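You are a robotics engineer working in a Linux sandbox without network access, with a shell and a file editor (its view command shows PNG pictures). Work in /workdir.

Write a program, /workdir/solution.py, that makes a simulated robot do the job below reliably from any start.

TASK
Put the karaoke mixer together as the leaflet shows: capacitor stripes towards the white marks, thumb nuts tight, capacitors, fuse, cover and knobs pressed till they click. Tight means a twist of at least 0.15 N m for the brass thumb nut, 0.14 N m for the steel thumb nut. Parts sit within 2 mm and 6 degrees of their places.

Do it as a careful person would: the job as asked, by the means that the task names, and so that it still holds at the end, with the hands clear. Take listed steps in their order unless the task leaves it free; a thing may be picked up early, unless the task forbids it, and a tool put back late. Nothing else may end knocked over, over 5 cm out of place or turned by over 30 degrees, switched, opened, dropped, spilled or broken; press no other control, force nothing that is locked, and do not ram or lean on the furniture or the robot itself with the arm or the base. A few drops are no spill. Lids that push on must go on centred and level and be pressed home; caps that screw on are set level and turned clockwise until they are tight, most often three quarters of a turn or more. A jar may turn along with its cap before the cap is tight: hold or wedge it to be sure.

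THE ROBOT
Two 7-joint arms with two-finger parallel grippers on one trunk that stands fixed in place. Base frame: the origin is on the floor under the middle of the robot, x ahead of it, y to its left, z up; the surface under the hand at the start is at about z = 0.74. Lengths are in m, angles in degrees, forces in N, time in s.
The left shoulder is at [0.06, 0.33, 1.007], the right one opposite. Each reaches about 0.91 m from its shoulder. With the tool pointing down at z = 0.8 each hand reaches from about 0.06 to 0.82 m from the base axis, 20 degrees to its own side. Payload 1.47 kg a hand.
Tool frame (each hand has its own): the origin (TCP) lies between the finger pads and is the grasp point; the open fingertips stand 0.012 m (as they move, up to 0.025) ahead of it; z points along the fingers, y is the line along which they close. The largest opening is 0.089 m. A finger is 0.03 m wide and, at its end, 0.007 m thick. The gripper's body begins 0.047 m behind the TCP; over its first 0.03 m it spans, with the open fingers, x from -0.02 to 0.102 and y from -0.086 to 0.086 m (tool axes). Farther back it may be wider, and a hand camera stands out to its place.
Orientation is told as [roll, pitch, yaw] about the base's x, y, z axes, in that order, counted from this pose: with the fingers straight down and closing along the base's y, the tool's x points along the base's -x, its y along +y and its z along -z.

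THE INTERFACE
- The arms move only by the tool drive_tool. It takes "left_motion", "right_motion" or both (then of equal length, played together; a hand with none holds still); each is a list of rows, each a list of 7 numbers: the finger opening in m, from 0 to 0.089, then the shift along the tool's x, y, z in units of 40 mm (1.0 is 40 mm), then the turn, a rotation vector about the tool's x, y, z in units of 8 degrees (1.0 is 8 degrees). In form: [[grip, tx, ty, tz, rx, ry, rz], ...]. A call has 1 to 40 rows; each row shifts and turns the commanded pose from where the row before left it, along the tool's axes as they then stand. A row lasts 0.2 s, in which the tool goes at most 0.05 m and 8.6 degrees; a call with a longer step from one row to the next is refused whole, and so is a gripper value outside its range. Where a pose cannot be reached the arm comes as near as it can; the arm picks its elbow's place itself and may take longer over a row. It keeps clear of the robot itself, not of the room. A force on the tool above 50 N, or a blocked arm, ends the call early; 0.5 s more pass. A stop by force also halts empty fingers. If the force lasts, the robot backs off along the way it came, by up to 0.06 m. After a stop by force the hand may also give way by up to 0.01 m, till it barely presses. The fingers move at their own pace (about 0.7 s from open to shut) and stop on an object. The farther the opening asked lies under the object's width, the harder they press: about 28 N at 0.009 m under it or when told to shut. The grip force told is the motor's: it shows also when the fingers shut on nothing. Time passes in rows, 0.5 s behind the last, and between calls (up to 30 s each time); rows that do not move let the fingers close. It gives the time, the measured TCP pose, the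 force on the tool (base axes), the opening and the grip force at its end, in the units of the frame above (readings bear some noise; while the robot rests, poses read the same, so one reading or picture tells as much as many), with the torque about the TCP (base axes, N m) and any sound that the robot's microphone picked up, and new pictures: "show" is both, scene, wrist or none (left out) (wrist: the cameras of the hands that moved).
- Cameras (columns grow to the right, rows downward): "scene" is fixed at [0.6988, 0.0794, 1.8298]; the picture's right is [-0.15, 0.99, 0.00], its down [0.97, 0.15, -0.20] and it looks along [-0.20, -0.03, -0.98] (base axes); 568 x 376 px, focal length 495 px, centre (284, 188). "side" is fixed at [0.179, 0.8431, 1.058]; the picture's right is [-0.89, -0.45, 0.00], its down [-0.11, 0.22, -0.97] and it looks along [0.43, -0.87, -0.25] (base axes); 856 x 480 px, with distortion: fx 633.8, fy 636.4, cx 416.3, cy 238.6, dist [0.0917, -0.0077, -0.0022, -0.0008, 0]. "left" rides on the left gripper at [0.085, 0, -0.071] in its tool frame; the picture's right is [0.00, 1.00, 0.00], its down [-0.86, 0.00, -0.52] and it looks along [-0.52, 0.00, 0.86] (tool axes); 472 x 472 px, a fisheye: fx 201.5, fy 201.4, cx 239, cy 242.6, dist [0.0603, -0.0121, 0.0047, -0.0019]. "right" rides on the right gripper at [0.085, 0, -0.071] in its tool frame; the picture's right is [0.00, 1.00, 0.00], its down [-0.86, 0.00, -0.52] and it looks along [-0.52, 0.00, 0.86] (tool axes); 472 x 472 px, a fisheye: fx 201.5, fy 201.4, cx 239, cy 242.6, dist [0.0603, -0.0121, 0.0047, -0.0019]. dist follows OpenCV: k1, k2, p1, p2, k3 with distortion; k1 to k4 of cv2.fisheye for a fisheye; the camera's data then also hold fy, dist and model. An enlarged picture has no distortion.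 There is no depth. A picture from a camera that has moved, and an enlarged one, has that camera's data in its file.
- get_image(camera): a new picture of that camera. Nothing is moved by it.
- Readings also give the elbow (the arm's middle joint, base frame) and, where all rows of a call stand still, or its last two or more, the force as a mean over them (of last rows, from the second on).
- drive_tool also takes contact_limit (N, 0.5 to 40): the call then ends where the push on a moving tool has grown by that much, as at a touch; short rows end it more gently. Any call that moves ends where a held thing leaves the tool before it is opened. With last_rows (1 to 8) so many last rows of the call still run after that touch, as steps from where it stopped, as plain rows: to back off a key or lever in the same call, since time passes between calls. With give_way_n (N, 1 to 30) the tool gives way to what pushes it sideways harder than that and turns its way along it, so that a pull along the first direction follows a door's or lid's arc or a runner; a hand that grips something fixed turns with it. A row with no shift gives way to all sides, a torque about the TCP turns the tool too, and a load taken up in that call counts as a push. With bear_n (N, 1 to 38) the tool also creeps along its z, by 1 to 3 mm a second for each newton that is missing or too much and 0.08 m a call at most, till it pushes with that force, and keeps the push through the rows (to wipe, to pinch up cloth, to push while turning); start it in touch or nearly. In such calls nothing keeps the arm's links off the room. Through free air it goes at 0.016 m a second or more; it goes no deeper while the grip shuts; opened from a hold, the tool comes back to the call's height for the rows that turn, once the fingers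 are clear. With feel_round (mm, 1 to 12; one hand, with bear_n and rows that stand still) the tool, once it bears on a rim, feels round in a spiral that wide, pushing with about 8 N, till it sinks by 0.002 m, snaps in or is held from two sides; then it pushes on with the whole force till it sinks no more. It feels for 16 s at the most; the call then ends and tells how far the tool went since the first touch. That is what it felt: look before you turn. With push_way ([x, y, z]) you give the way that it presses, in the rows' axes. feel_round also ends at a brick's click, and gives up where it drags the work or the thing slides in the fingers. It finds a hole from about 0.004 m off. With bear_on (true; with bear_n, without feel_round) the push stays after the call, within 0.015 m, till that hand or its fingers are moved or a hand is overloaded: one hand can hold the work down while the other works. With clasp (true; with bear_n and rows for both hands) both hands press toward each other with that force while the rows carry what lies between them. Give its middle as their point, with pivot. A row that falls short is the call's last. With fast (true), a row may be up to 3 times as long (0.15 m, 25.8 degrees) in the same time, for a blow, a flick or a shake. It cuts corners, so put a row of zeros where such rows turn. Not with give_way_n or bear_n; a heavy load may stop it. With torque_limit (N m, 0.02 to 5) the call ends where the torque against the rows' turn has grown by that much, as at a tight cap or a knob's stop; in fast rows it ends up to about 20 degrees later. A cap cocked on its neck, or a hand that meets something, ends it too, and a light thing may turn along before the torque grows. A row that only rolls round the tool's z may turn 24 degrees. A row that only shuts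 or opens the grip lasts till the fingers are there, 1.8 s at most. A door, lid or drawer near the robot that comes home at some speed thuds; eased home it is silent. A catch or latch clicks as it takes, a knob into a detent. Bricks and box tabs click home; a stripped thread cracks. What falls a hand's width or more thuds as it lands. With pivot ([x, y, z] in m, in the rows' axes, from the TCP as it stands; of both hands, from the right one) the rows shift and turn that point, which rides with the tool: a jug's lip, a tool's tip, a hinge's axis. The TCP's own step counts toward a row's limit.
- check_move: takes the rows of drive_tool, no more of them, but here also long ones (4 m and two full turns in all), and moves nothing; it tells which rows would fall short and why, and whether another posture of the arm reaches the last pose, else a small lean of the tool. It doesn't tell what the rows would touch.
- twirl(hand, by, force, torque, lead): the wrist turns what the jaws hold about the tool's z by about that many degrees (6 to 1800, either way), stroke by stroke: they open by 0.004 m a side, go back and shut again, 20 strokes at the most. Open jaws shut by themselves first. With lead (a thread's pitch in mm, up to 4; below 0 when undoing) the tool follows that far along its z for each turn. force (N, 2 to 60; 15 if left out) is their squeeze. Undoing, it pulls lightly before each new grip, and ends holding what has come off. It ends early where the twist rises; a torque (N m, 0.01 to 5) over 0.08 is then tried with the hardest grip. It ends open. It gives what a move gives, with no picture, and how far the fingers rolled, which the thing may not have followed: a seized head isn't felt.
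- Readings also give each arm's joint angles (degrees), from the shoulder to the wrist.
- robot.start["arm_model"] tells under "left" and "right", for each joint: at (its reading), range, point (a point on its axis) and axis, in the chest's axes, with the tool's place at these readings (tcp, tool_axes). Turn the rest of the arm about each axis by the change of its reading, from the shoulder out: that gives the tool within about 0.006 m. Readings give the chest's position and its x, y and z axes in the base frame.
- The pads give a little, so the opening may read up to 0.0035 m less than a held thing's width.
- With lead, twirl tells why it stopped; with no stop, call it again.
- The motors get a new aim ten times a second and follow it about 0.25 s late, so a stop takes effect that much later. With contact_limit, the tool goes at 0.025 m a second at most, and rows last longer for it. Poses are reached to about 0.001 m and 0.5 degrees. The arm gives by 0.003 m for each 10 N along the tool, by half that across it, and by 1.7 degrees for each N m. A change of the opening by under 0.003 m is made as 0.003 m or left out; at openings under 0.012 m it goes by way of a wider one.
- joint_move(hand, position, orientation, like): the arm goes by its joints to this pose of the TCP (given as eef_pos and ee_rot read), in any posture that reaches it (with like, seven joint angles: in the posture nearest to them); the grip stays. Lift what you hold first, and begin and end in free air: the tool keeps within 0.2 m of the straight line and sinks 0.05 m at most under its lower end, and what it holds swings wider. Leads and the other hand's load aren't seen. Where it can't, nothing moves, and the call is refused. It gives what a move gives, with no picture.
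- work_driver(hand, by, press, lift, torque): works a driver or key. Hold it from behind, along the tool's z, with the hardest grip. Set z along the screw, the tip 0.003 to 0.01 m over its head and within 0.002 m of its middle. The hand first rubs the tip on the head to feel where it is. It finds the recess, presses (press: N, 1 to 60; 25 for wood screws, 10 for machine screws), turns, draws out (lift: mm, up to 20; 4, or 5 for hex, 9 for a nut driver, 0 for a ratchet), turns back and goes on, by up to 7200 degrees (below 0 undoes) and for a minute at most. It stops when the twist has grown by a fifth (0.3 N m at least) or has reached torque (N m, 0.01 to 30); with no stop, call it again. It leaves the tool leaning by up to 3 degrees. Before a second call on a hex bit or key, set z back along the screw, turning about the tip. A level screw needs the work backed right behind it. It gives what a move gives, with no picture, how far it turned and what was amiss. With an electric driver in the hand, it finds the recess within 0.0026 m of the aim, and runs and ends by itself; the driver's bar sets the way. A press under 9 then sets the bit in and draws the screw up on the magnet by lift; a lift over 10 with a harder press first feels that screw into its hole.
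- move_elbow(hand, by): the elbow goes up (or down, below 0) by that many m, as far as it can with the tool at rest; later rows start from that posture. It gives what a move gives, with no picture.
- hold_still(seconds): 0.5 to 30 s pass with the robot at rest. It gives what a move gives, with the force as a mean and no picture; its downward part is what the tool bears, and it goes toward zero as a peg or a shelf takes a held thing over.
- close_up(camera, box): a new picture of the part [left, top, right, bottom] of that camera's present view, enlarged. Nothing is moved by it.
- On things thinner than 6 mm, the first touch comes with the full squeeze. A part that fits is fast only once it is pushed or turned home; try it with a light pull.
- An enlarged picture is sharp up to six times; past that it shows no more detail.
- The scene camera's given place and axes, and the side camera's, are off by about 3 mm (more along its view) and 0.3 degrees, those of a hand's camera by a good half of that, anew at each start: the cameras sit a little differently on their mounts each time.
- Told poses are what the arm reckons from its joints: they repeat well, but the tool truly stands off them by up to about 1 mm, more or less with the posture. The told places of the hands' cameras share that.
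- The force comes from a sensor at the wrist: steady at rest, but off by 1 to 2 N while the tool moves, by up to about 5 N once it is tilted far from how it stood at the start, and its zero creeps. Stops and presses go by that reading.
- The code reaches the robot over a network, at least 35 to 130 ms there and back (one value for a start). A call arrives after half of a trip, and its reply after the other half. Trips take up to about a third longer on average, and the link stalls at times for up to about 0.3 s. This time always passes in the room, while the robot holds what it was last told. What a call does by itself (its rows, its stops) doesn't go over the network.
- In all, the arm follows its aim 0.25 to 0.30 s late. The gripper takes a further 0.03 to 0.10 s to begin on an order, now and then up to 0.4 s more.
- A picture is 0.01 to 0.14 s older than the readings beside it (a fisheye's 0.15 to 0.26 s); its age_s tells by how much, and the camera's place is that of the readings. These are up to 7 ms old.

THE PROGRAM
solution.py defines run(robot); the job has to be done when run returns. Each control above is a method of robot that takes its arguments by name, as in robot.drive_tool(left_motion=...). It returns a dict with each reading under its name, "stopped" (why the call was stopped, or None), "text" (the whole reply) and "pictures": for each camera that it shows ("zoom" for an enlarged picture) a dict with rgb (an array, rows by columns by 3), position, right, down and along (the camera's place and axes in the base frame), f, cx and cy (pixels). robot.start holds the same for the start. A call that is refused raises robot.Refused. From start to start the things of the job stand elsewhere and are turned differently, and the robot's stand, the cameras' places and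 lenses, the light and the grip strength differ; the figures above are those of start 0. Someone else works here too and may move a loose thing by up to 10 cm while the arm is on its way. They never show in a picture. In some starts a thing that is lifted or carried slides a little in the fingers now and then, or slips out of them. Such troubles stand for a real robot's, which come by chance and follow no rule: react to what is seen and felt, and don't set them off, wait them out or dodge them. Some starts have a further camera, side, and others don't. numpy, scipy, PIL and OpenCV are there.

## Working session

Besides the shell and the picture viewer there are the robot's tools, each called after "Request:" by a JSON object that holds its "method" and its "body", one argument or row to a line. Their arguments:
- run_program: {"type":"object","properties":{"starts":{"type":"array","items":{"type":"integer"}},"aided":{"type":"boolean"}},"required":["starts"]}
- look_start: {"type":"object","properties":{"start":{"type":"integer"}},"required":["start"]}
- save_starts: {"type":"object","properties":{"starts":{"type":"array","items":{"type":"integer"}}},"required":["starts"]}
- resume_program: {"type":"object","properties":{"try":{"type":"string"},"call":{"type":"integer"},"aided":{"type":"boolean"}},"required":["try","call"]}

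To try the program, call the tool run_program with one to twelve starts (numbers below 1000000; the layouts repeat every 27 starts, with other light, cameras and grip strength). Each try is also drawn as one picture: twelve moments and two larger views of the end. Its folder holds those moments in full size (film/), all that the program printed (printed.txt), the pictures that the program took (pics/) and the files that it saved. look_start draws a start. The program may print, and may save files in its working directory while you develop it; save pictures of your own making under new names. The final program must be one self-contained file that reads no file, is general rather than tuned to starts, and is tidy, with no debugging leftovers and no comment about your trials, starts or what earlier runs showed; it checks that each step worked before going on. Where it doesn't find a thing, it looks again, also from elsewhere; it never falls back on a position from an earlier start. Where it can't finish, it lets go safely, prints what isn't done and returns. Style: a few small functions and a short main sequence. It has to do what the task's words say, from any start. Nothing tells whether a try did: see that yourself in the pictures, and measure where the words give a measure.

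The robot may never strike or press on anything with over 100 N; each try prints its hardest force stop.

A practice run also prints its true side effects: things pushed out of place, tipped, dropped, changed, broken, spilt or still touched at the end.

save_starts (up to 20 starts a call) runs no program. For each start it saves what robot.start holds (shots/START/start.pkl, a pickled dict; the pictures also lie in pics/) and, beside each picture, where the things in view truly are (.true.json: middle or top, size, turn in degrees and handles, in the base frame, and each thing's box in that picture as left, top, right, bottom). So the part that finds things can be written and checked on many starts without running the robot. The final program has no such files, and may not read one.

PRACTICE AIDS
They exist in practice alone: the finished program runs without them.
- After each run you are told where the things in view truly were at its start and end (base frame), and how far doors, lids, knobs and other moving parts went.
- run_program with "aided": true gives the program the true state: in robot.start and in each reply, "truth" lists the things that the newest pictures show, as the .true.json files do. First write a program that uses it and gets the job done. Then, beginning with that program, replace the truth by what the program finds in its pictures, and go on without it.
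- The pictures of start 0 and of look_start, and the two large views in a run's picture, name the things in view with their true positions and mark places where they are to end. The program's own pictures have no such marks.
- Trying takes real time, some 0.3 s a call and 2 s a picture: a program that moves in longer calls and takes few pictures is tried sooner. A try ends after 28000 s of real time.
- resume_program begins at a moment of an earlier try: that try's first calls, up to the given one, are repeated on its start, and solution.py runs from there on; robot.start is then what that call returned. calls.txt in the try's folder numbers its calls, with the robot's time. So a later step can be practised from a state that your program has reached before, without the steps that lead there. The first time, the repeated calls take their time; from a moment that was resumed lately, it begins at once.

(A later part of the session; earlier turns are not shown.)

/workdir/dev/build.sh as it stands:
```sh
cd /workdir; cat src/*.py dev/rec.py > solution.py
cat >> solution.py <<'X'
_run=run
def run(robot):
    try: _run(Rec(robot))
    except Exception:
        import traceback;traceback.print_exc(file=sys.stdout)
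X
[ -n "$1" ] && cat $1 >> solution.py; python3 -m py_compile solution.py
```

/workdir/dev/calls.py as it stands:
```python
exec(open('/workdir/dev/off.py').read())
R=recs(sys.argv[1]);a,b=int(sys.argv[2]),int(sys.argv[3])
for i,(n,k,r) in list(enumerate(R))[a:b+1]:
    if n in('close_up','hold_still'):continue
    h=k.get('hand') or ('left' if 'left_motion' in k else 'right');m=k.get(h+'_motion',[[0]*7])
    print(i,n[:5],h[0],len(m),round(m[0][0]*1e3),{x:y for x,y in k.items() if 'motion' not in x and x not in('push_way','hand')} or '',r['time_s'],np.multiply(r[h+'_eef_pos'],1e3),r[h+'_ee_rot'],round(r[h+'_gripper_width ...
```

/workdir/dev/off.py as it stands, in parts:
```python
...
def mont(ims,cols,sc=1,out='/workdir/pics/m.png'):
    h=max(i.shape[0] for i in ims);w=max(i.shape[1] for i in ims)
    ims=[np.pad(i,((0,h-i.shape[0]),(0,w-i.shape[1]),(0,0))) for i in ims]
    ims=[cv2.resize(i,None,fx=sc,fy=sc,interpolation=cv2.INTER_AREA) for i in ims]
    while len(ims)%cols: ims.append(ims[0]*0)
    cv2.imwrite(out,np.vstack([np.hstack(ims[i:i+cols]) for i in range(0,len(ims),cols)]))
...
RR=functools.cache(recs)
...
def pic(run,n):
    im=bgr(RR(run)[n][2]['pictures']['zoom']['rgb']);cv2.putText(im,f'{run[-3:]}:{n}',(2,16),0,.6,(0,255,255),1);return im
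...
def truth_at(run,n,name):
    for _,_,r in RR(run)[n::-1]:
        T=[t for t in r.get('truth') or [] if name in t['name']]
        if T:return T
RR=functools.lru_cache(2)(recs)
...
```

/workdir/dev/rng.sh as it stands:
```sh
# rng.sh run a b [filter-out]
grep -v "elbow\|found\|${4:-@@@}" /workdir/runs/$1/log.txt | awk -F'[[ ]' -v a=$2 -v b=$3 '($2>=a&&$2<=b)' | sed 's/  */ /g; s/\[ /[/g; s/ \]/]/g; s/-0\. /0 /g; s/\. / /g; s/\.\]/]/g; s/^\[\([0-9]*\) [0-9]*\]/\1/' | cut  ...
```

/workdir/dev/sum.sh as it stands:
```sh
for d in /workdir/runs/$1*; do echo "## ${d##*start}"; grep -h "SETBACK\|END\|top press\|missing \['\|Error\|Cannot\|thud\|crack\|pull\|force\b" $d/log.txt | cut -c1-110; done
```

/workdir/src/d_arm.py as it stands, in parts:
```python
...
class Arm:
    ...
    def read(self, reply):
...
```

Request:
{"method": "resume_program", "body": {
  "try": "022_start183",
  "call": 144
}}

```text
start 183: the program ran to its end; ended at 267 s after 7 calls; force stops 0; side effects: none; picture: runs/024_start183/film.png
truly, at the start (base frame, m): mixer chassis middle [0.686, -0.136, 0.764], turned -91.0 degrees; ring transformer middle [0.709, 0.067, 0.752], turned 178.0 degrees; clamp disc middle [0.725, 0.235, 0.743], turned -115.0 degrees; black heat sink middle [0.708, -0.356, 0.758], turned 1.0 degrees; brown tone board middle [0.584, 0.172, 0.754], turned -93.0 degrees; radio module middle [0.581, -0.14, 0.748], turned -66.0 degrees; blue face plate middle [0.804, -0.012, 0.753], turned -88.0 degrees; brass thumb nut middle [0.905, 0.166, 0.745], turned 14.0 degrees; blue capacitor middle [0.635, -0.355, 0.756], turned -165.0 degrees; blue capacitor middle [0.875, -0.384, 0.756], turned 72.0 degrees; red fuse middle [0.749, -0.402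, 0.743], turned 19.0 degrees; steel thumb nut middle [0.754, 0.142, 0.745], turned -61.0 degrees; steel thumb nut middle [0.733, 0.297, 0.745], turned -1.0 degrees; black knob middle [0.636, -0.29, 0.748], turned -109.0 degrees; black knob middle [0.567, -0.355, 0.748], turned -85.0 degrees; black knob middle [0.716, -0.294, 0.748], turned 122.0 degrees
truly, at the end (base frame, m): mixer chassis middle [0.68, -0.142, 0.764], turned -84.0 degrees; ring transformer middle [0.705, -0.058, 0.759], turned 141.0 degrees; clamp disc middle [0.705, -0.058, 0.775], turned -141.0 degrees; black heat sink middle [0.708, -0.356, 0.758], turned 1.0 degrees; brown tone board middle [0.584, 0.172, 0.754], turned -93.0 degrees; radio module middle [0.581, -0.14, 0.748], turned -66.0 degrees; blue face plate middle [0.804, -0.012, 0.753], turned -88.0 degrees; brass thumb nut middle [0.556, 0.0, 0.745], turned 77.0 degrees; blue capacitor middle [0.635, -0.355, 0.756], turned -165.0 degrees; blue capacitor middle [0.875, -0.384, 0.756], turned 72.0 degrees; red fuse middle [0.749, -0.402, 0.743], turned 19.0 degrees; steel thumb nut middle [0.754, 0.142, 0.745], turned -61.0 degrees; steel thumb nut middle [0.733, 0.297, 0.745], turned -1.0 degrees; black knob middle [0.636, -0.29, 0.748], turned -109.0 degrees; black knob middle [0.567, -0.355, 0.748], turned -85.0 degrees; black knob middle [0.716, -0.294, 0.748], turned 122.0 degrees
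```

```bash
cd /workdir && cat runs/024*/log.txt | cut -c1-200; python3 dev/calls.py 024 1 9 j | cut -c1-250; cat dev/why.py
```

```text
[4 263] UNFLIPPED [-21.2, -18.1, 22.4, 125.1, 7.3, 71.9, -92.3]
[6 266]    > move_elbow right hand out of reach, approached as far as the arm can: row 1
[6 266] elbow [-6.7, -22.5, -7.4, 142.0, -3.2, 60.2, -146.7] [  -4.1 -329.1 1297.9]
[7 267] parked [-18.8, -22.0, 3.8, 141.6, 1.3, 60.3, -150.8]
3 drive l 12 31  260.1 [ 449.2  300.3 1020. ] [0.5, 64.1, -164.5] 31.2 0.1 [  9 -24  29 163  82 -37 -38]
4 joint l 1 0 {'position': [0.45, 0.3, 1.02], 'orientation': [0, 0, 90], 'like': [28.8, -0.5, 4.2, 111.3, 0.1, 69.2, -147.0]} 263.0 [ 450.5  300.3 1020. ] [0.1, 0.1, 89.9] 31.2 0.1 [-21 -18  22 125   7  71 -92]
5 drive l 7 31  265.0 [399.5 419.9 949.2] [0.2, -0.2, 45.2] 31.2 0.1 [ -18  -22    3  141    1   60 -150]
6 move_ r 1 0 {'by': 0.2} 266.2 [ 398.7 -418.6  948.8] [0.1, -0.1, -45.3] 14.1 0.1 [  -6  -22   -7  142   -3   60 -146]
7 drive r 2 14  267.3 [ 399.2 -420.2  950. ] [0.1, -0.1, -45.3] 14.1 0.1 [  -6  -22   -7  141   -3   60 -146]
exec(open('/workdir/dev/off.py').read())
for arg in sys.argv[1:]:
    s,k=map(int,arg.split(':'));b=bench_from(pickle.load(open(f'/workdir/dev/st/{s}.pkl','rb')))
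    p=pull_plan(b)
    if p:b.mixer.pose=p.goal
    for st in STEPS[:k]:
        if b.known(st.kind):b.things.remove(b.known(st.kind)[-1])
        b.tick_off()
    part=b.known(STEPS[k].kind)[-1];T=Terrain(b,part);L=[]
    print(arg,part.kind.name,part.pose[:2,3],'leaflet',b.known(LEAFLET)[0].pose[:2,3],'mixer',b.mixer.pose[:2,3],len(free_poses(T,part)))
    for g in grasps(part,True):
        pick=(part.pose@g.approach)[None]
        for a in b.arms:
            c=a.strain(pick)[0]
            if c<150:L.append((g.cost+c+T.clash(pick,skin(g.opening))[0],g.cost,c,a.side,g.opening,yaw_of(pick[0]),*lean_of(pick[0])[:2]))
    print(np.array(sorted(L)[:5]).round())
    try:
        p=choose(b,part,STEPS[k]);g=p.grasp;pick,place=(part.pose@g.approach)[None],(p.goal@g.tool)[None]
        print(p.arm.name,p.direct,np.r_[p.cost,g.cost,p.arm.strain(pick),T.clash(pick,skin(g.opening)),p.arm.strain(place),T.clash(place,skin(round(g.width)+7))].round(),p.goal[:2,3],lean_of(pick[0])[:2],lean_of(place[0])[:2])
    except Setback:print('none')
```

```bash
cd /workdir && grep -n "unflip_wrist\|def calibrate\|Delaunay\|> 0.9" src/*.py | cut -c1-120; python3 dev/why.py 21:2 19:5 18:5 2>&1 | cut -c1-150
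```

```text
src/a_head.py:16:from scipy.spatial import Delaunay
src/a_head.py:137:    edges = edges[entries(solids, eye, edges[:, :3], -0.1).min(0) > 0.997]
src/a_head.py:162:        clear &= entries(solids, apply(back, eye), apply(back, points), 1.0).min(0) > 0.997
src/d_arm.py:87:    def unflip_wrist(self):
src/f_plan.py:27:    arm.unflip_wrist()
src/f_plan.py:84:def calibrate(bench):
src/g_grasp.py:102:    spots = spots[(room[cells(spots)] > 38) & (Delaunay(terrain.ground).find_simplex(spots[:, :2]) >=
src/h_steps.py:147:    if measure_load(arm, views[:-1]) > 0.9:
21:2 brass thumb nut [903.94 165.75] leaflet [ 863.62 -117.88] mixer [ 679.16 -143.15] 120
[[ 36.   0.  36.   1.  34. 135. -45. -45.]
 [ 43.   0.  43.   1.  34. 150. -24. -42.]
 [ 43.   7.  36.   1.  30. 135. -45. -45.]
 [ 50.   7.  43.   1.  30. 150. -24. -42.]
 [ 56.   0.  56.   1.  34. 135. -42. -42.]]
left False [80.  0. 36.  0.  1.  1.] [625.  35.] [-45.25 -45.25] [ 16.56 -61.82]
19:5 fuse [ 650.73 -117.59] leaflet [764.93 -68.45] mixer [574.71 -69.93] 120
[[ 25.   7.   0.  -1.  24. 162.  -1.  -4.]
 [ 26.   7.   1.  -1.  24. -18.  -1.  -4.]
 [ 33.   0.   0.  -1.  28. 162.  -1.  -4.]
 [ 34.   0.   1.  -1.  28. -18.  -1.  -4.]
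 [ 44.   0.   0.  -1.  28. 162. -15. -46.]]
right False [73.  7.  0. 17.  6.  0.] [590. 140.] [-1.22 -3.81] [4. 0.]
18:5 fuse [ 839.4  -319.36] leaflet [766.63 -63.02] mixer [592.16 -36.73] 120
[[   4.    0.    4.   -1.   28. -126.   52.  -38.]
 [   4.    0.    4.   -1.   28. -126.   48.  -35.]
 [   4.    0.    4.   -1.   28. -126.   45.  -33.]
 [  11.    7.    4.   -1.   24. -126.   52.  -38.]
 [  11.    7.    4.   -1.   24. -126.   48.  -35.]]
right False [59.  0.  4.  0.  1.  0.] [520. 140.] [ 45.24 -33.01] [56.  0.]
```

```bash
cd /workdir && sh dev/build.sh && cp -r src dev/src_v4 && echo ok
```

```text
ok
```

Request:
{"method": "run_program", "body": {
  "starts": [191,193,198,201,202,203,206,207,208,210,211,215],
  "aided": true
}}

```text
start 191: the program ran to its end; ended at 606 s after 307 calls; force stops 0; side effects: none; picture: runs/025_start191/film.png
truly, at the start (base frame, m): mixer chassis middle [0.638, -0.04, 0.764], turned -95.0 degrees; ring transformer middle [0.658, 0.179, 0.752], turned 118.0 degrees; clamp disc middle [0.728, 0.399, 0.743], turned -149.0 degrees; black heat sink middle [0.778, -0.363, 0.758], turned -36.0 degrees; brown tone board middle [0.561, 0.237, 0.754], turned 83.0 degrees; radio module middle [0.642, -0.406, 0.748], turned 95.0 degrees; blue face plate middle [0.76, 0.12, 0.753], turned -90.0 degrees; brass thumb nut middle [0.713, 0.271, 0.745], turned -7.0 degrees; blue capacitor middle [0.537, -0.408, 0.756], turned 148.0 degrees; blue capacitor middle [0.623, -0.204, 0.756], turned -84.0 degrees; red fuse middle [0.595, -0.244, 0.743], turned 126.0 degrees; steel thumb nut middle [0.64, 0.341, 0.745], turned -24.0 degrees; steel thumb nut middle [0.874, 0.247, 0.745], turned 100.0 degrees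; black knob middle [0.686, -0.21, 0.748], turned 121.0 degrees; black knob middle [0.725, -0.318, 0.748], turned -169.0 degrees; black knob middle [0.546, -0.246, 0.748], turned 32.0 degrees
truly, at the end (base frame, m): mixer chassis middle [0.638, -0.04, 0.764], turned -95.0 degrees; ring transformer middle [0.678, 0.038, 0.759], turned -127.0 degrees; clamp disc middle [0.679, 0.038, 0.774], turned -156.0 degrees; black heat sink middle [0.664, -0.125, 0.769], turned 85.0 degrees; brown tone board middle [0.588, 0.045, 0.777], turned -44.0 degrees; radio module middle [0.642, -0.406, 0.748], turned 95.0 degrees; blue face plate middle [0.76, 0.12, 0.753], turned -90.0 degrees; brass thumb nut middle [0.678, 0.038, 0.783], turned -24.0 degrees; blue capacitor middle [0.674, -0.017, 0.767], turned -95.0 degrees; blue capacitor middle [0.671, -0.051, 0.767], turned -96.0 degrees; red fuse middle [0.668, -0.084, 0.764], turned 85.0 degrees; steel thumb nut middle [0.64, 0.341, 0.745], turned -24.0 degrees; steel thumb nut middle [0.874, 0.247, 0.745], turned 100.0 degrees; black knob middle [0.686, -0.21, 0.748], turned 121.0 degrees; black knob middle [0.725, -0.318, 0.748], turned -169.0 degrees; black knob middle [0.546, -0.246, 0.748], turned 32.0 degrees

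start 193: the program ran to its end; ended at 1137 s after 507 calls; force stops 0; side effects: none; picture: runs/025_start193/film.png
truly, at the start (base frame, m): mixer chassis middle [0.628, -0.105, 0.764], turned -89.0 degrees; ring transformer middle [0.845, 0.203, 0.752], turned -92.0 degrees; clamp disc middle [0.699, 0.24, 0.743], turned 32.0 degrees; black heat sink middle [0.668, -0.493, 0.758], turned 88.0 degrees; brown tone board middle [0.585, 0.331, 0.754], turned 118.0 degrees; radio module middle [0.572, -0.286, 0.748], turned 101.0 degrees; blue face plate middle [0.76, 0.07, 0.753], turned -90.0 degrees; brass thumb nut middle [0.71, 0.357, 0.745], turned -103.0 degrees; blue capacitor middle [0.669, -0.299, 0.756], turned 115.0 degrees; blue capacitor middle [0.532, -0.227, 0.756], turned -29.0 degrees; red fuse middle [0.633, -0.405, 0.743], turned 98.0 degrees; steel thumb nut middle [0.672, 0.047, 0.745], turned 178.0 degrees; steel thumb nut middle [0.581, 0.068, 0.745], turned -27.0 degrees; black knob middle [0.62, -0.254, 0.748], turned -14.0 degrees; black knob middle [0.51, -0.023, 0.748], turned 44.0 degrees; black knob middle [0.616, -0.349, 0.748], turned 108.0 degrees
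truly, at the end (base frame, m): mixer chassis middle [0.628, -0.105, 0.764], turned -89.0 degrees; ring transformer middle [0.659, -0.024, 0.759], turned 133.0 degrees; clamp disc middle [0.659, -0.024, 0.774], turned 19.0 degrees; black heat sink middle [0.662, -0.186, 0.769], turned 91.0 degrees; brown tone board middle [0.594, -0.106, 0.771], turned -89.0 degrees; radio module middle [0.593, -0.044, 0.766], turned -89.0 degrees; blue face plate middle [0.595, -0.106, 0.76], turned -89.0 degrees; brass thumb nut middle [0.66, -0.024, 0.783], turned -118.0 degrees; blue capacitor middle [0.66, -0.079, 0.767], turned -88.0 degrees; blue capacitor middle [0.661, -0.113, 0.767], turned -89.0 degrees; red fuse middle [0.662, -0.146, 0.764], turned 90.0 degrees; steel thumb nut middle [0.596, -0.207, 0.779], turned 129.0 degrees; steel thumb nut middle [0.593, -0.005, 0.779], turned -144.0 degrees; black knob middle [0.594, -0.142, 0.783], turned -16.0 degrees; black knob middle [0.594, -0.086, 0.783], turned -45.0 degrees; black knob middle [0.594, -0.114, 0.783], turned -158.0 degrees

start 198: the program ran to its end; ended at 1374 s after 623 calls; force stops 0; side effects: none; picture: runs/025_start198/film.png
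truly, at the start (base frame, m): mixer chassis middle [0.696, -0.031, 0.764], turned -90.0 degrees; ring transformer middle [0.696, 0.188, 0.752], turned 11.0 degrees; clamp disc middle [0.83, 0.296, 0.743], turned 124.0 degrees; black heat sink middle [0.607, -0.239, 0.758], turned -161.0 degrees; brown tone board middle [0.622, 0.264, 0.754], turned -89.0 degrees; radio module middle [0.753, -0.4, 0.748], turned 137.0 degrees; blue face plate middle [0.81, 0.12, 0.753], turned -90.0 degrees; brass thumb nut middle [0.724, 0.396, 0.745], turned 135.0 degrees; blue capacitor middle [0.65, -0.353, 0.756], turned -61.0 degrees; blue capacitor middle [0.707, -0.187, 0.756], turned 134.0 degrees; red fuse middle [0.687, -0.284, 0.743], turned 73.0 degrees; steel thumb nut middle [0.565, 0.311, 0.745], turned -128.0 degrees; steel thumb nut middle [0.732, 0.453, 0.745], turned 64.0 degrees; black knob middle [0.694, -0.236, 0.748], turned 26.0 degrees; black knob middle [0.56, 0.088, 0.748], turned 59.0 degrees; black knob middle [0.598, -0.02, 0.748], turned -98.0 degrees
truly, at the end (base frame, m): mixer chassis middle [0.681, 0.007, 0.764], turned -82.0 degrees; ring transformer middle [0.703, 0.091, 0.759], turned 124.0 degrees; clamp disc middle [0.703, 0.091, 0.774], turned 119.0 degrees; black heat sink middle [0.725, -0.07, 0.769], turned -82.0 degrees; brown tone board middle [0.648, 0.002, 0.771], turned -82.0 degrees; radio module middle [0.639, 0.064, 0.766], turned -82.0 degrees; blue face plate middle [0.649, 0.002, 0.76], turned -82.0 degrees; brass thumb nut middle [0.703, 0.092, 0.783], turned 119.0 degrees; blue capacitor middle [0.71, 0.038, 0.768], turned -83.0 degrees; blue capacitor middle [0.715, 0.003, 0.767], turned -81.0 degrees; red fuse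 middle [0.72, -0.029, 0.764], turned 98.0 degrees; steel thumb nut middle [0.635, 0.102, 0.779], turned 164.0 degrees; steel thumb nut middle [0.663, -0.098, 0.779], turned -99.0 degrees; black knob middle [0.653, -0.033, 0.783], turned 166.0 degrees; black knob middle [0.649, -0.006, 0.783], turned 6.0 degrees; black knob middle [0.645, 0.022, 0.783], turned -125.0 degrees

start 201: the program ran to its end; ended at 1148 s after 515 calls; force stops 0; side effects: none; picture: runs/025_start201/film.png
truly, at the start (base frame, m): mixer chassis middle [0.635, -0.103, 0.764], turned -96.0 degrees; ring transformer middle [0.637, 0.074, 0.752], turned 88.0 degrees; clamp disc middle [0.576, 0.203, 0.743], turned -46.0 degrees; black heat sink middle [0.738, -0.41, 0.758], turned 170.0 degrees; brown tone board middle [0.788, 0.312, 0.754], turned 92.0 degrees; radio module middle [0.519, -0.118, 0.748], turned 168.0 degrees; blue face plate middle [0.777, 0.064, 0.753], turned -90.0 degrees; brass thumb nut middle [0.63, 0.317, 0.745], turned -29.0 degrees; blue capacitor middle [0.535, -0.311, 0.756], turned 113.0 degrees; blue capacitor middle [0.661, -0.39, 0.756], turned -112.0 degrees; red fuse middle [0.734, -0.361, 0.743], turned -73.0 degrees; steel thumb nut middle [0.587, 0.147, 0.745], turned 83.0 degrees; steel thumb nut middle [0.534, 0.067, 0.745], turned -107.0 degrees; black knob middle [0.524, -0.219, 0.748], turned 120.0 degrees; black knob middle [0.59, -0.474, 0.748], turned 162.0 degrees; black knob middle [0.698, -0.296, 0.748], turned -114.0 degrees
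truly, at the end (base frame, m): mixer chassis middle [0.634, -0.103, 0.764], turned -96.0 degrees; ring transformer middle [0.676, -0.026, 0.759], turned 68.0 degrees; clamp disc middle [0.676, -0.026, 0.774], turned -68.0 degrees; black heat sink middle [0.657, -0.188, 0.769], turned -96.0 degrees; brown tone board middle [0.601, -0.099, 0.771], turned -96.0 degrees; radio module middle [0.607, -0.038, 0.766], turned -96.0 degrees; blue face plate middle [0.602, -0.099, 0.76], turned -96.0 degrees; brass thumb nut middle [0.676, -0.026, 0.783], turned -159.0 degrees; blue capacitor middle [0.666, -0.114, 0.767], turned -97.0 degrees; blue capacitor middle [0.67, -0.081, 0.767], turned -97.0 degrees; red fuse middle [0.663, -0.147, 0.764], turned 84.0 degrees; steel thumb nut middle [0.59, -0.199, 0.779], turned 13.0 degrees; steel thumb nut middle [0.613, 0.001, 0.779], turned 116.0 degrees; black knob middle [0.6, -0.107, 0.783], turned 155.0 degrees; black knob middle [0.603, -0.08, 0.783], turned 140.0 degrees; black knob middle [0.597, -0.135, 0.783], turned -30.0 degrees

start 202: the program ran to its end; ended at 1092 s after 507 calls; force stops 0; side effects: none; picture: runs/025_start202/film.png
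truly, at the start (base frame, m): mixer chassis middle [0.541, 0.006, 0.764], turned -86.0 degrees; ring transformer middle [0.751, 0.29, 0.752], turned -71.0 degrees; clamp disc middle [0.554, 0.184, 0.743], turned -176.0 degrees; black heat sink middle [0.655, -0.376, 0.758], turned 125.0 degrees; brown tone board middle [0.506, 0.337, 0.754], turned -59.0 degrees; radio module middle [0.429, -0.053, 0.748], turned -10.0 degrees; blue face plate middle [0.66, 0.12, 0.753], turned -90.0 degrees; brass thumb nut middle [0.629, 0.308, 0.745], turned 0.0 degrees; blue capacitor middle [0.578, -0.148, 0.756], turned 67.0 degrees; blue capacitor middle [0.688, -0.427, 0.756], turned 115.0 degrees; red fuse middle [0.543, -0.314, 0.743], turned 133.0 degrees; steel thumb nut middle [0.495, 0.172, 0.745], turned 56.0 degrees; steel thumb nut middle [0.421, 0.13, 0.745], turned 71.0 degrees; black knob middle [0.509, -0.188, 0.748], turned 135.0 degrees; black knob middle [0.51, -0.24, 0.748], turned -26.0 degrees; black knob middle [0.605, -0.308, 0.748], turned 101.0 degrees
truly, at the end (base frame, m): mixer chassis middle [0.536, 0.008, 0.764], turned -86.0 degrees; ring transformer middle [0.563, 0.091, 0.759], turned 40.0 degrees; clamp disc middle [0.564, 0.091, 0.774], turned -171.0 degrees; black heat sink middle [0.575, -0.071, 0.769], turned 94.0 degrees; brown tone board middle [0.503, 0.005, 0.771], turned -86.0 degrees; radio module middle [0.499, 0.067, 0.766], turned -87.0 degrees; blue face plate middle [0.504, 0.006, 0.76], turned -86.0 degrees; brass thumb nut middle [0.564, 0.091, 0.783], turned -15.0 degrees; blue capacitor middle [0.57, 0.002, 0.767], turned -86.0 degrees; blue capacitor middle [0.568, 0.036, 0.767], turned -86.0 degrees; red fuse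 middle [0.573, -0.031, 0.764], turned 94.0 degrees; steel thumb nut middle [0.511, -0.095, 0.779], turned 53.0 degrees; steel thumb nut middle [0.496, 0.106, 0.779], turned 39.0 degrees; black knob middle [0.503, -0.003, 0.783], turned -150.0 degrees; black knob middle [0.505, -0.031, 0.783], turned -19.0 degrees; black knob middle [0.501, 0.025, 0.783], turned 80.0 degrees

start 203: the program ran to its end; ended at 475 s after 231 calls; force stops 0; side effects: ma fuse is still touched; picture: runs/025_start203/film.png
truly, at the start (base frame, m): mixer chassis middle [0.595, -0.115, 0.764], turned 110.0 degrees; ring transformer middle [0.663, 0.057, 0.752], turned -93.0 degrees; clamp disc middle [0.655, 0.165, 0.743], turned -90.0 degrees; black heat sink middle [0.713, -0.454, 0.758], turned -180.0 degrees; brown tone board middle [0.538, 0.207, 0.754], turned -93.0 degrees; radio module middle [0.57, -0.412, 0.748], turned -68.0 degrees; blue face plate middle [0.748, 0.155, 0.753], turned -83.0 degrees; brass thumb nut middle [0.84, 0.231, 0.745], turned -151.0 degrees; blue capacitor middle [0.629, -0.383, 0.756], turned -86.0 degrees; blue capacitor middle [0.608, -0.322, 0.756], turned 71.0 degrees; red fuse middle [0.698, -0.513, 0.743], turned 145.0 degrees; steel thumb nut middle [0.904, 0.194, 0.745], turned 166.0 degrees; steel thumb nut middle [0.681, 0.306, 0.745], turned -34.0 degrees; black knob middle [0.646, -0.292, 0.748], turned 89.0 degrees; black knob middle [0.511, -0.395, 0.748], turned 12.0 degrees; black knob middle [0.746, -0.021, 0.748], turned -94.0 degrees
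truly, at the end (base frame, m): mixer chassis middle [0.595, -0.116, 0.764], turned 110.0 degrees; ring transformer middle [0.592, -0.203, 0.759], turned -133.0 degrees; clamp disc middle [0.593, -0.203, 0.774], turned -115.0 degrees; black heat sink middle [0.713, -0.454, 0.758], turned -180.0 degrees; brown tone board middle [0.538, 0.207, 0.754], turned -93.0 degrees; radio module middle [0.57, -0.412, 0.748], turned -68.0 degrees; blue face plate middle [0.748, 0.155, 0.753], turned -83.0 degrees; brass thumb nut middle [0.592, -0.204, 0.783], turned 67.0 degrees; blue capacitor middle [0.573, -0.152, 0.767], turned 110.0 degrees; blue capacitor middle [0.561, -0.12, 0.767], turned 110.0 degrees; red fuse middle [0.472, -0.3, 0.998], turned 41.0 degrees; steel thumb nut middle [0.904, 0.194, 0.745], turned 166.0 degrees; steel thumb nut middle [0.681, 0.306, 0.745], turned -34.0 degrees; black knob middle [0.646, -0.292, 0.748], turned 89.0 degrees; black knob middle [0.511, -0.395, 0.748], turned 12.0 degrees; black knob middle [0.746, -0.021, 0.748], turned -94.0 degrees

start 206: the program ran to its end; ended at 1091 s after 498 calls; force stops 0; side effects: none; picture: runs/025_start206/film.png
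truly, at the start (base frame, m): mixer chassis middle [0.525, -0.07, 0.764], turned -90.0 degrees; ring transformer middle [0.569, 0.102, 0.752], turned -135.0 degrees; clamp disc middle [0.415, 0.044, 0.743], turned 146.0 degrees; black heat sink middle [0.65, -0.403, 0.758], turned 96.0 degrees; brown tone board middle [0.445, 0.23, 0.754], turned -87.0 degrees; radio module middle [0.558, -0.412, 0.748], turned 117.0 degrees; blue face plate middle [0.66, 0.07, 0.753], turned -90.0 degrees; brass thumb nut middle [0.522, 0.186, 0.745], turned 155.0 degrees; blue capacitor middle [0.525, -0.255, 0.756], turned 109.0 degrees; blue capacitor middle [0.595, -0.251, 0.756], turned -25.0 degrees; red fuse middle [0.717, -0.367, 0.743], turned 141.0 degrees; steel thumb nut middle [0.56, 0.307, 0.745], turned -136.0 degrees; steel thumb nut middle [0.631, 0.262, 0.745], turned 65.0 degrees; black knob middle [0.578, -0.315, 0.748], turned 145.0 degrees; black knob middle [0.431, -0.437, 0.748], turned -3.0 degrees; black knob middle [0.418, -0.204, 0.748], turned -163.0 degrees
truly, at the end (base frame, m): mixer chassis middle [0.525, -0.07, 0.764], turned -90.0 degrees; ring transformer middle [0.558, 0.011, 0.759], turned -148.0 degrees; clamp disc middle [0.559, 0.012, 0.774], turned 146.0 degrees; black heat sink middle [0.558, -0.151, 0.769], turned 90.0 degrees; brown tone board middle [0.491, -0.07, 0.771], turned -90.0 degrees; radio module middle [0.491, -0.008, 0.766], turned -90.0 degrees; blue face plate middle [0.492, -0.069, 0.76], turned -90.0 degrees; brass thumb nut middle [0.558, 0.011, 0.783], turned 138.0 degrees; blue capacitor middle [0.558, -0.078, 0.767], turned -90.0 degrees; blue capacitor middle [0.558, -0.044, 0.767], turned -90.0 degrees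; red fuse middle [0.559, -0.111, 0.764], turned 90.0 degrees; steel thumb nut middle [0.492, 0.031, 0.779], turned -48.0 degrees; steel thumb nut middle [0.492, -0.171, 0.779], turned -11.0 degrees; black knob middle [0.491, -0.05, 0.783], turned 120.0 degrees; black knob middle [0.491, -0.106, 0.783], turned -4.0 degrees; black knob middle [0.491, -0.078, 0.783], turned -133.0 degrees

start 207: the program ran to its end; ended at 1101 s after 489 calls; force stops 0; side effects: none; picture: runs/025_start207/film.png
truly, at the start (base frame, m): mixer chassis middle [0.592, -0.038, 0.764], turned -90.0 degrees; ring transformer middle [0.543, 0.163, 0.752], turned -158.0 degrees; clamp disc middle [0.705, 0.347, 0.743], turned -97.0 degrees; black heat sink middle [0.516, -0.248, 0.758], turned 101.0 degrees; brown tone board middle [0.537, 0.337, 0.754], turned 81.0 degrees; radio module middle [0.581, -0.332, 0.748], turned -178.0 degrees; blue face plate middle [0.71, 0.07, 0.753], turned -90.0 degrees; brass thumb nut middle [0.684, 0.272, 0.745], turned 95.0 degrees; blue capacitor middle [0.689, -0.417, 0.756], turned 83.0 degrees; blue capacitor middle [0.516, -0.435, 0.756], turned -74.0 degrees; red fuse middle [0.846, -0.312, 0.743], turned 54.0 degrees; steel thumb nut middle [0.476, 0.183, 0.745], turned -92.0 degrees; steel thumb nut middle [0.474, 0.097, 0.745], turned 38.0 degrees; black knob middle [0.49, -0.062, 0.748], turned -55.0 degrees; black knob middle [0.652, -0.413, 0.748], turned -103.0 degrees; black knob middle [0.64, -0.196, 0.748], turned 65.0 degrees
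truly, at the end (base frame, m): mixer chassis middle [0.592, -0.037, 0.764], turned -89.0 degrees; ring transformer middle [0.624, 0.044, 0.759], turned -52.0 degrees; clamp disc middle [0.625, 0.044, 0.774], turned -97.0 degrees; black heat sink middle [0.627, -0.118, 0.769], turned 91.0 degrees; brown tone board middle [0.559, -0.038, 0.771], turned -89.0 degrees; radio module middle [0.558, 0.024, 0.766], turned -90.0 degrees; blue face plate middle [0.559, -0.038, 0.76], turned -89.0 degrees; brass thumb nut middle [0.624, 0.044, 0.783], turned 71.0 degrees; blue capacitor middle [0.625, -0.011, 0.767], turned -90.0 degrees; blue capacitor middle [0.625, -0.045, 0.767], turned -89.0 degrees; steel thumb nut middle [0.56, -0.138, 0.779], turned -86.0 degrees; steel thumb nut middle [0.558, 0.064, 0.779], turned -26.0 degrees; black knob middle [0.558, -0.018, 0.783], turned -7.0 degrees; black knob middle [0.559, -0.046, 0.783], turned -68.0 degrees; black knob middle [0.559, -0.074, 0.783], turned 145.0 degrees; large volume knob middle [0.559, -0.107, 0.783], turned 115.0 degrees

start 208: the program ran to its end; ended at 1070 s after 480 calls; force stops 0; side effects: none; picture: runs/025_start208/film.png
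truly, at the start (base frame, m): mixer chassis middle [0.575, -0.07, 0.764], turned -90.0 degrees; ring transformer middle [0.782, 0.241, 0.752], turned 168.0 degrees; clamp disc middle [0.612, 0.136, 0.743], turned 10.0 degrees; black heat sink middle [0.526, -0.272, 0.758], turned -146.0 degrees; brown tone board middle [0.523, 0.208, 0.754], turned -88.0 degrees; radio module middle [0.614, -0.276, 0.748], turned 74.0 degrees; blue face plate middle [0.71, 0.07, 0.753], turned -90.0 degrees; brass thumb nut middle [0.478, 0.045, 0.745], turned -160.0 degrees; blue capacitor middle [0.664, -0.379, 0.756], turned 16.0 degrees; blue capacitor middle [0.604, -0.473, 0.756], turned -165.0 degrees; red fuse middle [0.662, -0.121, 0.743], turned -18.0 degrees; steel thumb nut middle [0.453, 0.179, 0.745], turned -14.0 degrees; steel thumb nut middle [0.673, 0.243, 0.745], turned 126.0 degrees; black knob middle [0.603, 0.087, 0.748], turned -168.0 degrees; black knob middle [0.769, -0.376, 0.748], turned 28.0 degrees; black knob middle [0.6, -0.402, 0.748], turned 90.0 degrees
truly, at the end (base frame, m): mixer chassis middle [0.575, -0.07, 0.764], turned -90.0 degrees; ring transformer middle [0.608, 0.011, 0.759], turned 137.0 degrees; clamp disc middle [0.609, 0.011, 0.774], turned 9.0 degrees; black heat sink middle [0.609, -0.152, 0.769], turned -90.0 degrees; brown tone board middle [0.542, -0.07, 0.771], turned -90.0 degrees; radio module middle [0.542, -0.008, 0.766], turned -90.0 degrees; blue face plate middle [0.542, -0.071, 0.76], turned -90.0 degrees; brass thumb nut middle [0.608, 0.011, 0.783], turned 179.0 degrees; blue capacitor middle [0.608, -0.078, 0.767], turned -90.0 degrees; blue capacitor middle [0.608, -0.044, 0.767], turned -91.0 degrees;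 red fuse middle [0.608, -0.111, 0.764], turned 90.0 degrees; steel thumb nut middle [0.542, 0.031, 0.779], turned 0.0 degrees; steel thumb nut middle [0.542, -0.171, 0.779], turned 149.0 degrees; black knob middle [0.542, -0.05, 0.783], turned -89.0 degrees; black knob middle [0.542, -0.106, 0.783], turned 115.0 degrees; black knob middle [0.542, -0.078, 0.783], turned 45.0 degrees

start 210: the program ran to its end; ended at 579 s after 263 calls; force stops 0; side effects: ma fuse is still touched; picture: runs/025_start210/film.png
truly, at the start (base frame, m): mixer chassis middle [0.686, -0.136, 0.764], turned -91.0 degrees; ring transformer middle [0.709, 0.067, 0.752], turned 178.0 degrees; clamp disc middle [0.725, 0.235, 0.743], turned -115.0 degrees; black heat sink middle [0.708, -0.356, 0.758], turned 1.0 degrees; brown tone board middle [0.584, 0.172, 0.754], turned -93.0 degrees; radio module middle [0.581, -0.14, 0.748], turned -66.0 degrees; blue face plate middle [0.804, -0.012, 0.753], turned -88.0 degrees; brass thumb nut middle [0.905, 0.166, 0.745], turned 14.0 degrees; blue capacitor middle [0.635, -0.355, 0.756], turned -165.0 degrees; blue capacitor middle [0.875, -0.384, 0.756], turned 72.0 degrees; red fuse middle [0.749, -0.402, 0.743], turned 19.0 degrees; steel thumb nut middle [0.754, 0.142, 0.745], turned -61.0 degrees; steel thumb nut middle [0.733, 0.297, 0.745], turned -1.0 degrees; black knob middle [0.636, -0.29, 0.748], turned -109.0 degrees; black knob middle [0.567, -0.355, 0.748], turned -85.0 degrees; black knob middle [0.716, -0.294, 0.748], turned 122.0 degrees
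truly, at the end (base frame, m): mixer chassis middle [0.673, -0.137, 0.764], turned -84.0 degrees; ring transformer middle [0.698, -0.053, 0.759], turned 124.0 degrees; clamp disc middle [0.698, -0.052, 0.774], turned -109.0 degrees; black heat sink middle [0.708, -0.356, 0.758], turned 1.0 degrees; brown tone board middle [0.584, 0.172, 0.754], turned -93.0 degrees; radio module middle [0.581, -0.14, 0.748], turned -66.0 degrees; blue face plate middle [0.804, -0.012, 0.753], turned -88.0 degrees; brass thumb nut middle [0.697, -0.053, 0.783], turned -57.0 degrees; blue capacitor middle [0.704, -0.107, 0.767], turned -84.0 degrees; blue capacitor middle [0.707, -0.141, 0.767], turned -84.0 degrees; red fuse middle [0.472, -0.298, 0.999], turned 98.0 degrees; steel thumb nut middle [0.754, 0.142, 0.745], turned -61.0 degrees; steel thumb nut middle [0.733, 0.297, 0.745], turned -1.0 degrees; black knob middle [0.636, -0.29, 0.748], turned -109.0 degrees; black knob middle [0.567, -0.355, 0.748], turned -85.0 degrees; black knob middle [0.716, -0.294, 0.748], turned 122.0 degrees

start 211: the program ran to its end; ended at 1311 s after 574 calls; force stops 0; side effects: none; picture: runs/025_start211/film.png
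truly, at the start (base frame, m): mixer chassis middle [0.683, 0.048, 0.764], turned -90.0 degrees; ring transformer middle [0.872, 0.343, 0.752], turned 147.0 degrees; clamp disc middle [0.566, 0.125, 0.743], turned 16.0 degrees; black heat sink middle [0.854, -0.346, 0.758], turned 104.0 degrees; brown tone board middle [0.621, 0.294, 0.754], turned -90.0 degrees; radio module middle [0.716, -0.188, 0.748], turned 7.0 degrees; blue face plate middle [0.81, 0.145, 0.753], turned -91.0 degrees; brass thumb nut middle [0.678, 0.468, 0.745], turned 136.0 degrees; blue capacitor middle [0.661, -0.23, 0.756], turned 115.0 degrees; blue capacitor middle [0.586, -0.313, 0.756], turned 90.0 degrees; red fuse middle [0.566, 0.061, 0.743], turned -80.0 degrees; steel thumb nut middle [0.767, 0.36, 0.745], turned -57.0 degrees; steel thumb nut middle [0.555, 0.338, 0.745], turned 154.0 degrees; black knob middle [0.573, -0.045, 0.748], turned -62.0 degrees; black knob middle [0.75, -0.108, 0.748], turned -180.0 degrees; black knob middle [0.763, -0.355, 0.748], turned 40.0 degrees
truly, at the end (base frame, m): mixer chassis middle [0.678, 0.05, 0.764], turned -88.0 degrees; ring transformer middle [0.71, 0.131, 0.759], turned 134.0 degrees; clamp disc middle [0.709, 0.131, 0.774], turned 18.0 degrees; black heat sink middle [0.714, -0.031, 0.769], turned 92.0 degrees; brown tone board middle [0.645, 0.048, 0.771], turned -88.0 degrees; radio module middle [0.643, 0.11, 0.766], turned -88.0 degrees; blue face plate middle [0.645, 0.048, 0.76], turned -88.0 degrees; brass thumb nut middle [0.709, 0.132, 0.783], turned 124.0 degrees; blue capacitor middle [0.711, 0.077, 0.767], turned -88.0 degrees; blue capacitor middle [0.712, 0.043, 0.767], turned -86.0 degrees; red fuse middle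 [0.712, 0.01, 0.764], turned 92.0 degrees; steel thumb nut middle [0.648, -0.052, 0.779], turned -129.0 degrees; steel thumb nut middle [0.643, 0.15, 0.779], turned -146.0 degrees; black knob middle [0.644, 0.068, 0.783], turned 10.0 degrees; black knob middle [0.646, 0.012, 0.783], turned -106.0 degrees; black knob middle [0.645, 0.04, 0.783], turned 116.0 degrees

start 215: the program ran to its end; ended at 1056 s after 482 calls; force stops 0; side effects: none; picture: runs/025_start215/film.png
truly, at the start (base frame, m): mixer chassis middle [0.639, 0.034, 0.764], turned -87.0 degrees; ring transformer middle [0.874, 0.321, 0.752], turned 154.0 degrees; clamp disc middle [0.536, 0.198, 0.743], turned -49.0 degrees; black heat sink middle [0.575, -0.133, 0.758], turned -48.0 degrees; brown tone board middle [0.697, 0.426, 0.754], turned -97.0 degrees; radio module middle [0.567, -0.198, 0.748], turned -84.0 degrees; blue face plate middle [0.76, 0.17, 0.753], turned -90.0 degrees; brass thumb nut middle [0.541, 0.28, 0.745], turned -133.0 degrees; blue capacitor middle [0.557, -0.332, 0.756], turned -100.0 degrees; blue capacitor middle [0.523, 0.015, 0.756], turned 154.0 degrees; red fuse middle [0.531, 0.064, 0.743], turned -65.0 degrees; steel thumb nut middle [0.6, 0.191, 0.745], turned -92.0 degrees; steel thumb nut middle [0.682, 0.197, 0.745], turned -79.0 degrees; black knob middle [0.684, -0.215, 0.748], turned -132.0 degrees; black knob middle [0.625, -0.212, 0.748], turned -136.0 degrees; black knob middle [0.537, -0.086, 0.748], turned -100.0 degrees
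truly, at the end (base frame, m): mixer chassis middle [0.639, 0.034, 0.764], turned -87.0 degrees; ring transformer middle [0.668, 0.116, 0.759], turned 127.0 degrees; clamp disc middle [0.668, 0.117, 0.774], turned -32.0 degrees; black heat sink middle [0.677, -0.046, 0.769], turned -87.0 degrees; brown tone board middle [0.606, 0.031, 0.771], turned -87.0 degrees; radio module middle [0.603, 0.094, 0.766], turned -87.0 degrees; blue face plate middle [0.606, 0.031, 0.76], turned -87.0 degrees; brass thumb nut middle [0.668, 0.116, 0.783], turned -147.0 degrees; blue capacitor middle [0.673, 0.027, 0.767], turned -86.0 degrees; blue capacitor middle [0.671, 0.061, 0.767], turned -87.0 degrees; red fuse middle [0.675, -0.005, 0.764], turned 93.0 degrees; steel thumb nut middle [0.6, 0.132, 0.779], turned -50.0 degrees; steel thumb nut middle [0.612, -0.069, 0.779], turned -111.0 degrees; black knob middle [0.608, -0.004, 0.783], turned -127.0 degrees; black knob middle [0.607, 0.023, 0.783], turned -106.0 degrees; black knob middle [0.605, 0.051, 0.783], turned -126.0 degrees
```

```bash
cd /workdir; sh dev/sum.sh 025 | sed 's/^\[\([0-9]*\) [0-9]*\]/\1/' | uniq -f1 -c | cut -c5-110; sh dev/rng.sh 025_start203 180 196;  python3 dev/calls.py 025_start203 182 196 j | cut -c1-130
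```

```text
  1 ## 191
  1 223 SETBACK the tone board left the fingers
  1 305 SETBACK no tone board is to be seen
  1 Cannot go on: no tone board is to be seen
  1 307 END 10
  1 ## 193
  1 337 SETBACK the fingers did not close on it
  1 345 SETBACK the steel thumb nut is not where it was seen
  1 507 END 0
  1 ## 198
  1 47 pull [-14.  42.   0.] 4.269126567954098
  1 51 pulled [ 1.1 -3.4  0.3] [-1.0, -3.9, 0.5]
  1 317 SETBACK it does not go into its seat
  2 369 SETBACK the face plate left the fingers
  1 494 SETBACK it has slid in the fingers
  1 623 END 0
  1 ## 201
  1 243 SETBACK the tone board is not where it was seen
  1 515 END 0
  1 ## 202
  1 216 SETBACK the fingers did not close on it
  1 226 SETBACK the tone board is not where it was seen
  1 299 SETBACK it does not go into its seat
  1 507 END 0
  1 ## 203
  9 196 SETBACK it found no way there; nothing moved
  1 Cannot go on: it found no way there; nothing moved
  9 205 SETBACK it found no way there; nothing moved
  1 Cannot go on: it found no way there; nothing moved
  1 213 END 12
  1 ## 206
  1 49 SETBACK the fingers did not close on it
  1 60 SETBACK the transformer is not where it was seen
  1 469 SETBACK the cover is not where it was seen
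  1 498 END 0
  1 ## 207
  1 489 END 0
  1 ## 208
  1 480 END 0
  1 ## 210
  1 46 pull [-14.   0.   0.] 4.823236317679255
  1 50 pulled [ 0.8 -0.4  0.2] [2.0, -1.9, 0.0]
  9 228 SETBACK it found no way there; nothing moved
  1 Cannot go on: it found no way there; nothing moved
  9 237 SETBACK it found no way there; nothing moved
  1 Cannot go on: it found no way there; nothing moved
  1 245 END 12
  1 ## 211
  1 574 END 0
  1 ## 215
  1 482 END 0
180 at pick [-0.5 0 0.8]
181 gripped 20.0 20.0
184 lowered [0.4 -0.1 10.2]
186 plan right 12.6 direct yaw 180 -70 lean [0 -64] 28
189 inspect fuse 0.9 [0.2 0.2 -0] 0.2
189 plan right 11.6 direct yaw -180 -70 lean [0.3 -64] 28
191 at pick [-0.2 -0.7 0.3]
192 gripped 18.8 19
194 at grip 0 [0.1 0 0] [0 0 -0] 0.81 18.8
182 drive r 6 9  408.8 [ 698.  -512.6  823.9] [0.0, 0.1, -125.9] 20.0 27.1 [-18  47   3  71  -2  61 -68]
183 drive r 26 9  414.8 [579.9  69.7 800.4] [-0.1, 0.1, -89.9] 20.0 26.3 [ 25  48  17  75 -14  58 -44]
184 drive r 17 9 {'contact_limit': 4} 418.2 [580.4  69.9 765.5] [-0.1, 0.1, -90.0] 20.0 26.6 [ 26  51  16  75 -15  54 -44]
185 drive r 1 28  419.3 [580.4  69.8 765.3] [0.0, 0.0, -90.0] 28.1 0.0 [ 26  51  16  75 -15  54 -44]
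186 drive r 5 28  420.9 [579.9  69.7 824.2] [0.0, 0.0, -90.0] 28.1 0.0 [ 25  46  17  74 -14  60 -45]
187 drive r 21 66  426.1 [557.5  70.1 820.5] [0.6, 63.9, -179.5] 66.1 0.0 [105  69 -72 114 -52  -3 128]
190 drive r 5 28  429.0 [558.5  69.7 773.2] [-0.8, 64.1, 179.7] 28.1 0.0 [105  79 -71 112 -48  -7 133]
191 drive r 2 28 {'contact_limit': 4} 430.6 [558.2  70.8 764.6] [0.1, 64.3, 180.0] 28.1 0.2 [104  79 -70 111 -47  -5 132]
192 drive r 1 8  431.6 [558.1  70.9 764.7] [0.0, 64.3, 179.9] 18.8 27.8 [104  79 -70 111 -47  -5 133]
195 drive r 5 8  434.4 [558.   70.7 824.3] [0.0, 64.3, 179.9] 18.8 27.8 [106  69 -72 115 -49  -3 126]
196 drive r 13 8  437.6 [ 448.3 -299.7 1019.7] [0.0, 64.3, 179.9] 18.8 27.9 [ 105   63 -133  168  -66  -60   82]
```

```bash
cd /workdir && sh dev/rng.sh 025_start191 208 228;  python3 dev/calls.py 025_start191 214 226 | cut -c1-130; python3 - <<'E'
exec(open('/workdir/dev/off.py').read())
R=RR('025_start191');print(R[223][2]['text'][-500:]);print([i for i in range(208,232) if R[i][0]=='close_up'],truth_at('025_start191',300,'board'))
mont([pic('025_start191',i) for i in range(208,232) if R[i][0]=='close_up'][:6],3,.8)
E
```

```text
209 mixer 0.55 [0.1 0.4 -0] 0.0
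209 CHECK heat sink 0 [-0.1 0.1 1.1] [0.1 0 0] 0.69
209 ===== tone board 
209 plan left 2.1 direct yaw -97 85 lean [0 -0] 25
215 inspect tone board 0.79 [-0.1 -0.5 0] 0.0
215 plan left 1.1 direct yaw -97 85 lean [0 -0] 25
217 at pick [-0.3 0.2 0]
218 gripped 15.8 16
221 at grip 0 [0.3 -0.1 -0.7] [-0.1 0.3 -0.3] 0.65 15.8
223 > drive_tool stopped in row 16 (left hand): the held thing left the tool; the commanded pose is now the measured one
223 SETBACK the tone board left the fingers
228 ===== tone board 
216 drive l 4 25  445.6 [561.8 244.2 795.8] [0.3, 0.1, -96.4] 24.8 0.1 [-0.4, -0.1, 0.0]
217 drive l 2 25 {'contact_limit': 4} 447.5 [562.2 244.  768.4] [-0.1, -0.3, -96.4] 24.8 0.0 [-0.3, 0.0, -0.1]
218 drive l 1 5  448.5 [562.1 244.  768.5] [-0.1, -0.3, -96.6] 15.8 26.4 [-0.7, -0.3, 1.5]
222 drive l 5 5  451.4 [562.7 244.  827.5] [-0.1, -0.3, -96.6] 15.8 26.8 [-0.1, -0.2, -0.6]
223 drive l 24 5  455.4 [592.5  41.3 827.8] [-0.3, 0.2, 137.4] 5.8 2.4 [-0.3, -0.2, -0.5]
224 move_ l 1 0 {'by': 0.2} 456.5 [592.4  41.2 827.7] [-0.3, 0.2, 137.4] 5.8 1.9 [-0.1, -0.2, -0.4]
225 drive l 9 89  459.0 [ 586.7  181.3 1060.9] [0.0, 15.1, 89.8] 88.9 0.0 [-0.7, -0.2, 0.1]

right_force: [0.5, -0.1, 0.3]
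right_moment: [0.01, 0.08, 0.0]
right_gripper_width: 0.0659
right_finger_force: 0.2
right_joint angles: [-25.8, -22.1, 10.2, 141.3, 4.4, 60.7, -153.4]
right_elbow: [0.0081, -0.294, 1.2981]
left joints allow a turn about the tool's z of: [190.0, -220.0]
chest position: [0.0002, -0.0001, 1.0071]
chest axes: [[1.0, -0.0001, 0.0], [0.0001, 1.0, 0.0], [0.0, 0.0, 1.0]]
stopped in row 16 (left hand): the held thing left the tool; the commanded pose is now the measured one
[208, 209, 214, 215, 220, 221, 227, 228, 231] [{'name': 'brown tone board', 'centre': [0.588, 0.045, 0.777], 'size': [0.214, 0.042, 0.029], 'yaw': -44.0, 'tilt': 12, 'foot_top_z': [0.74, 0.814]}]
```

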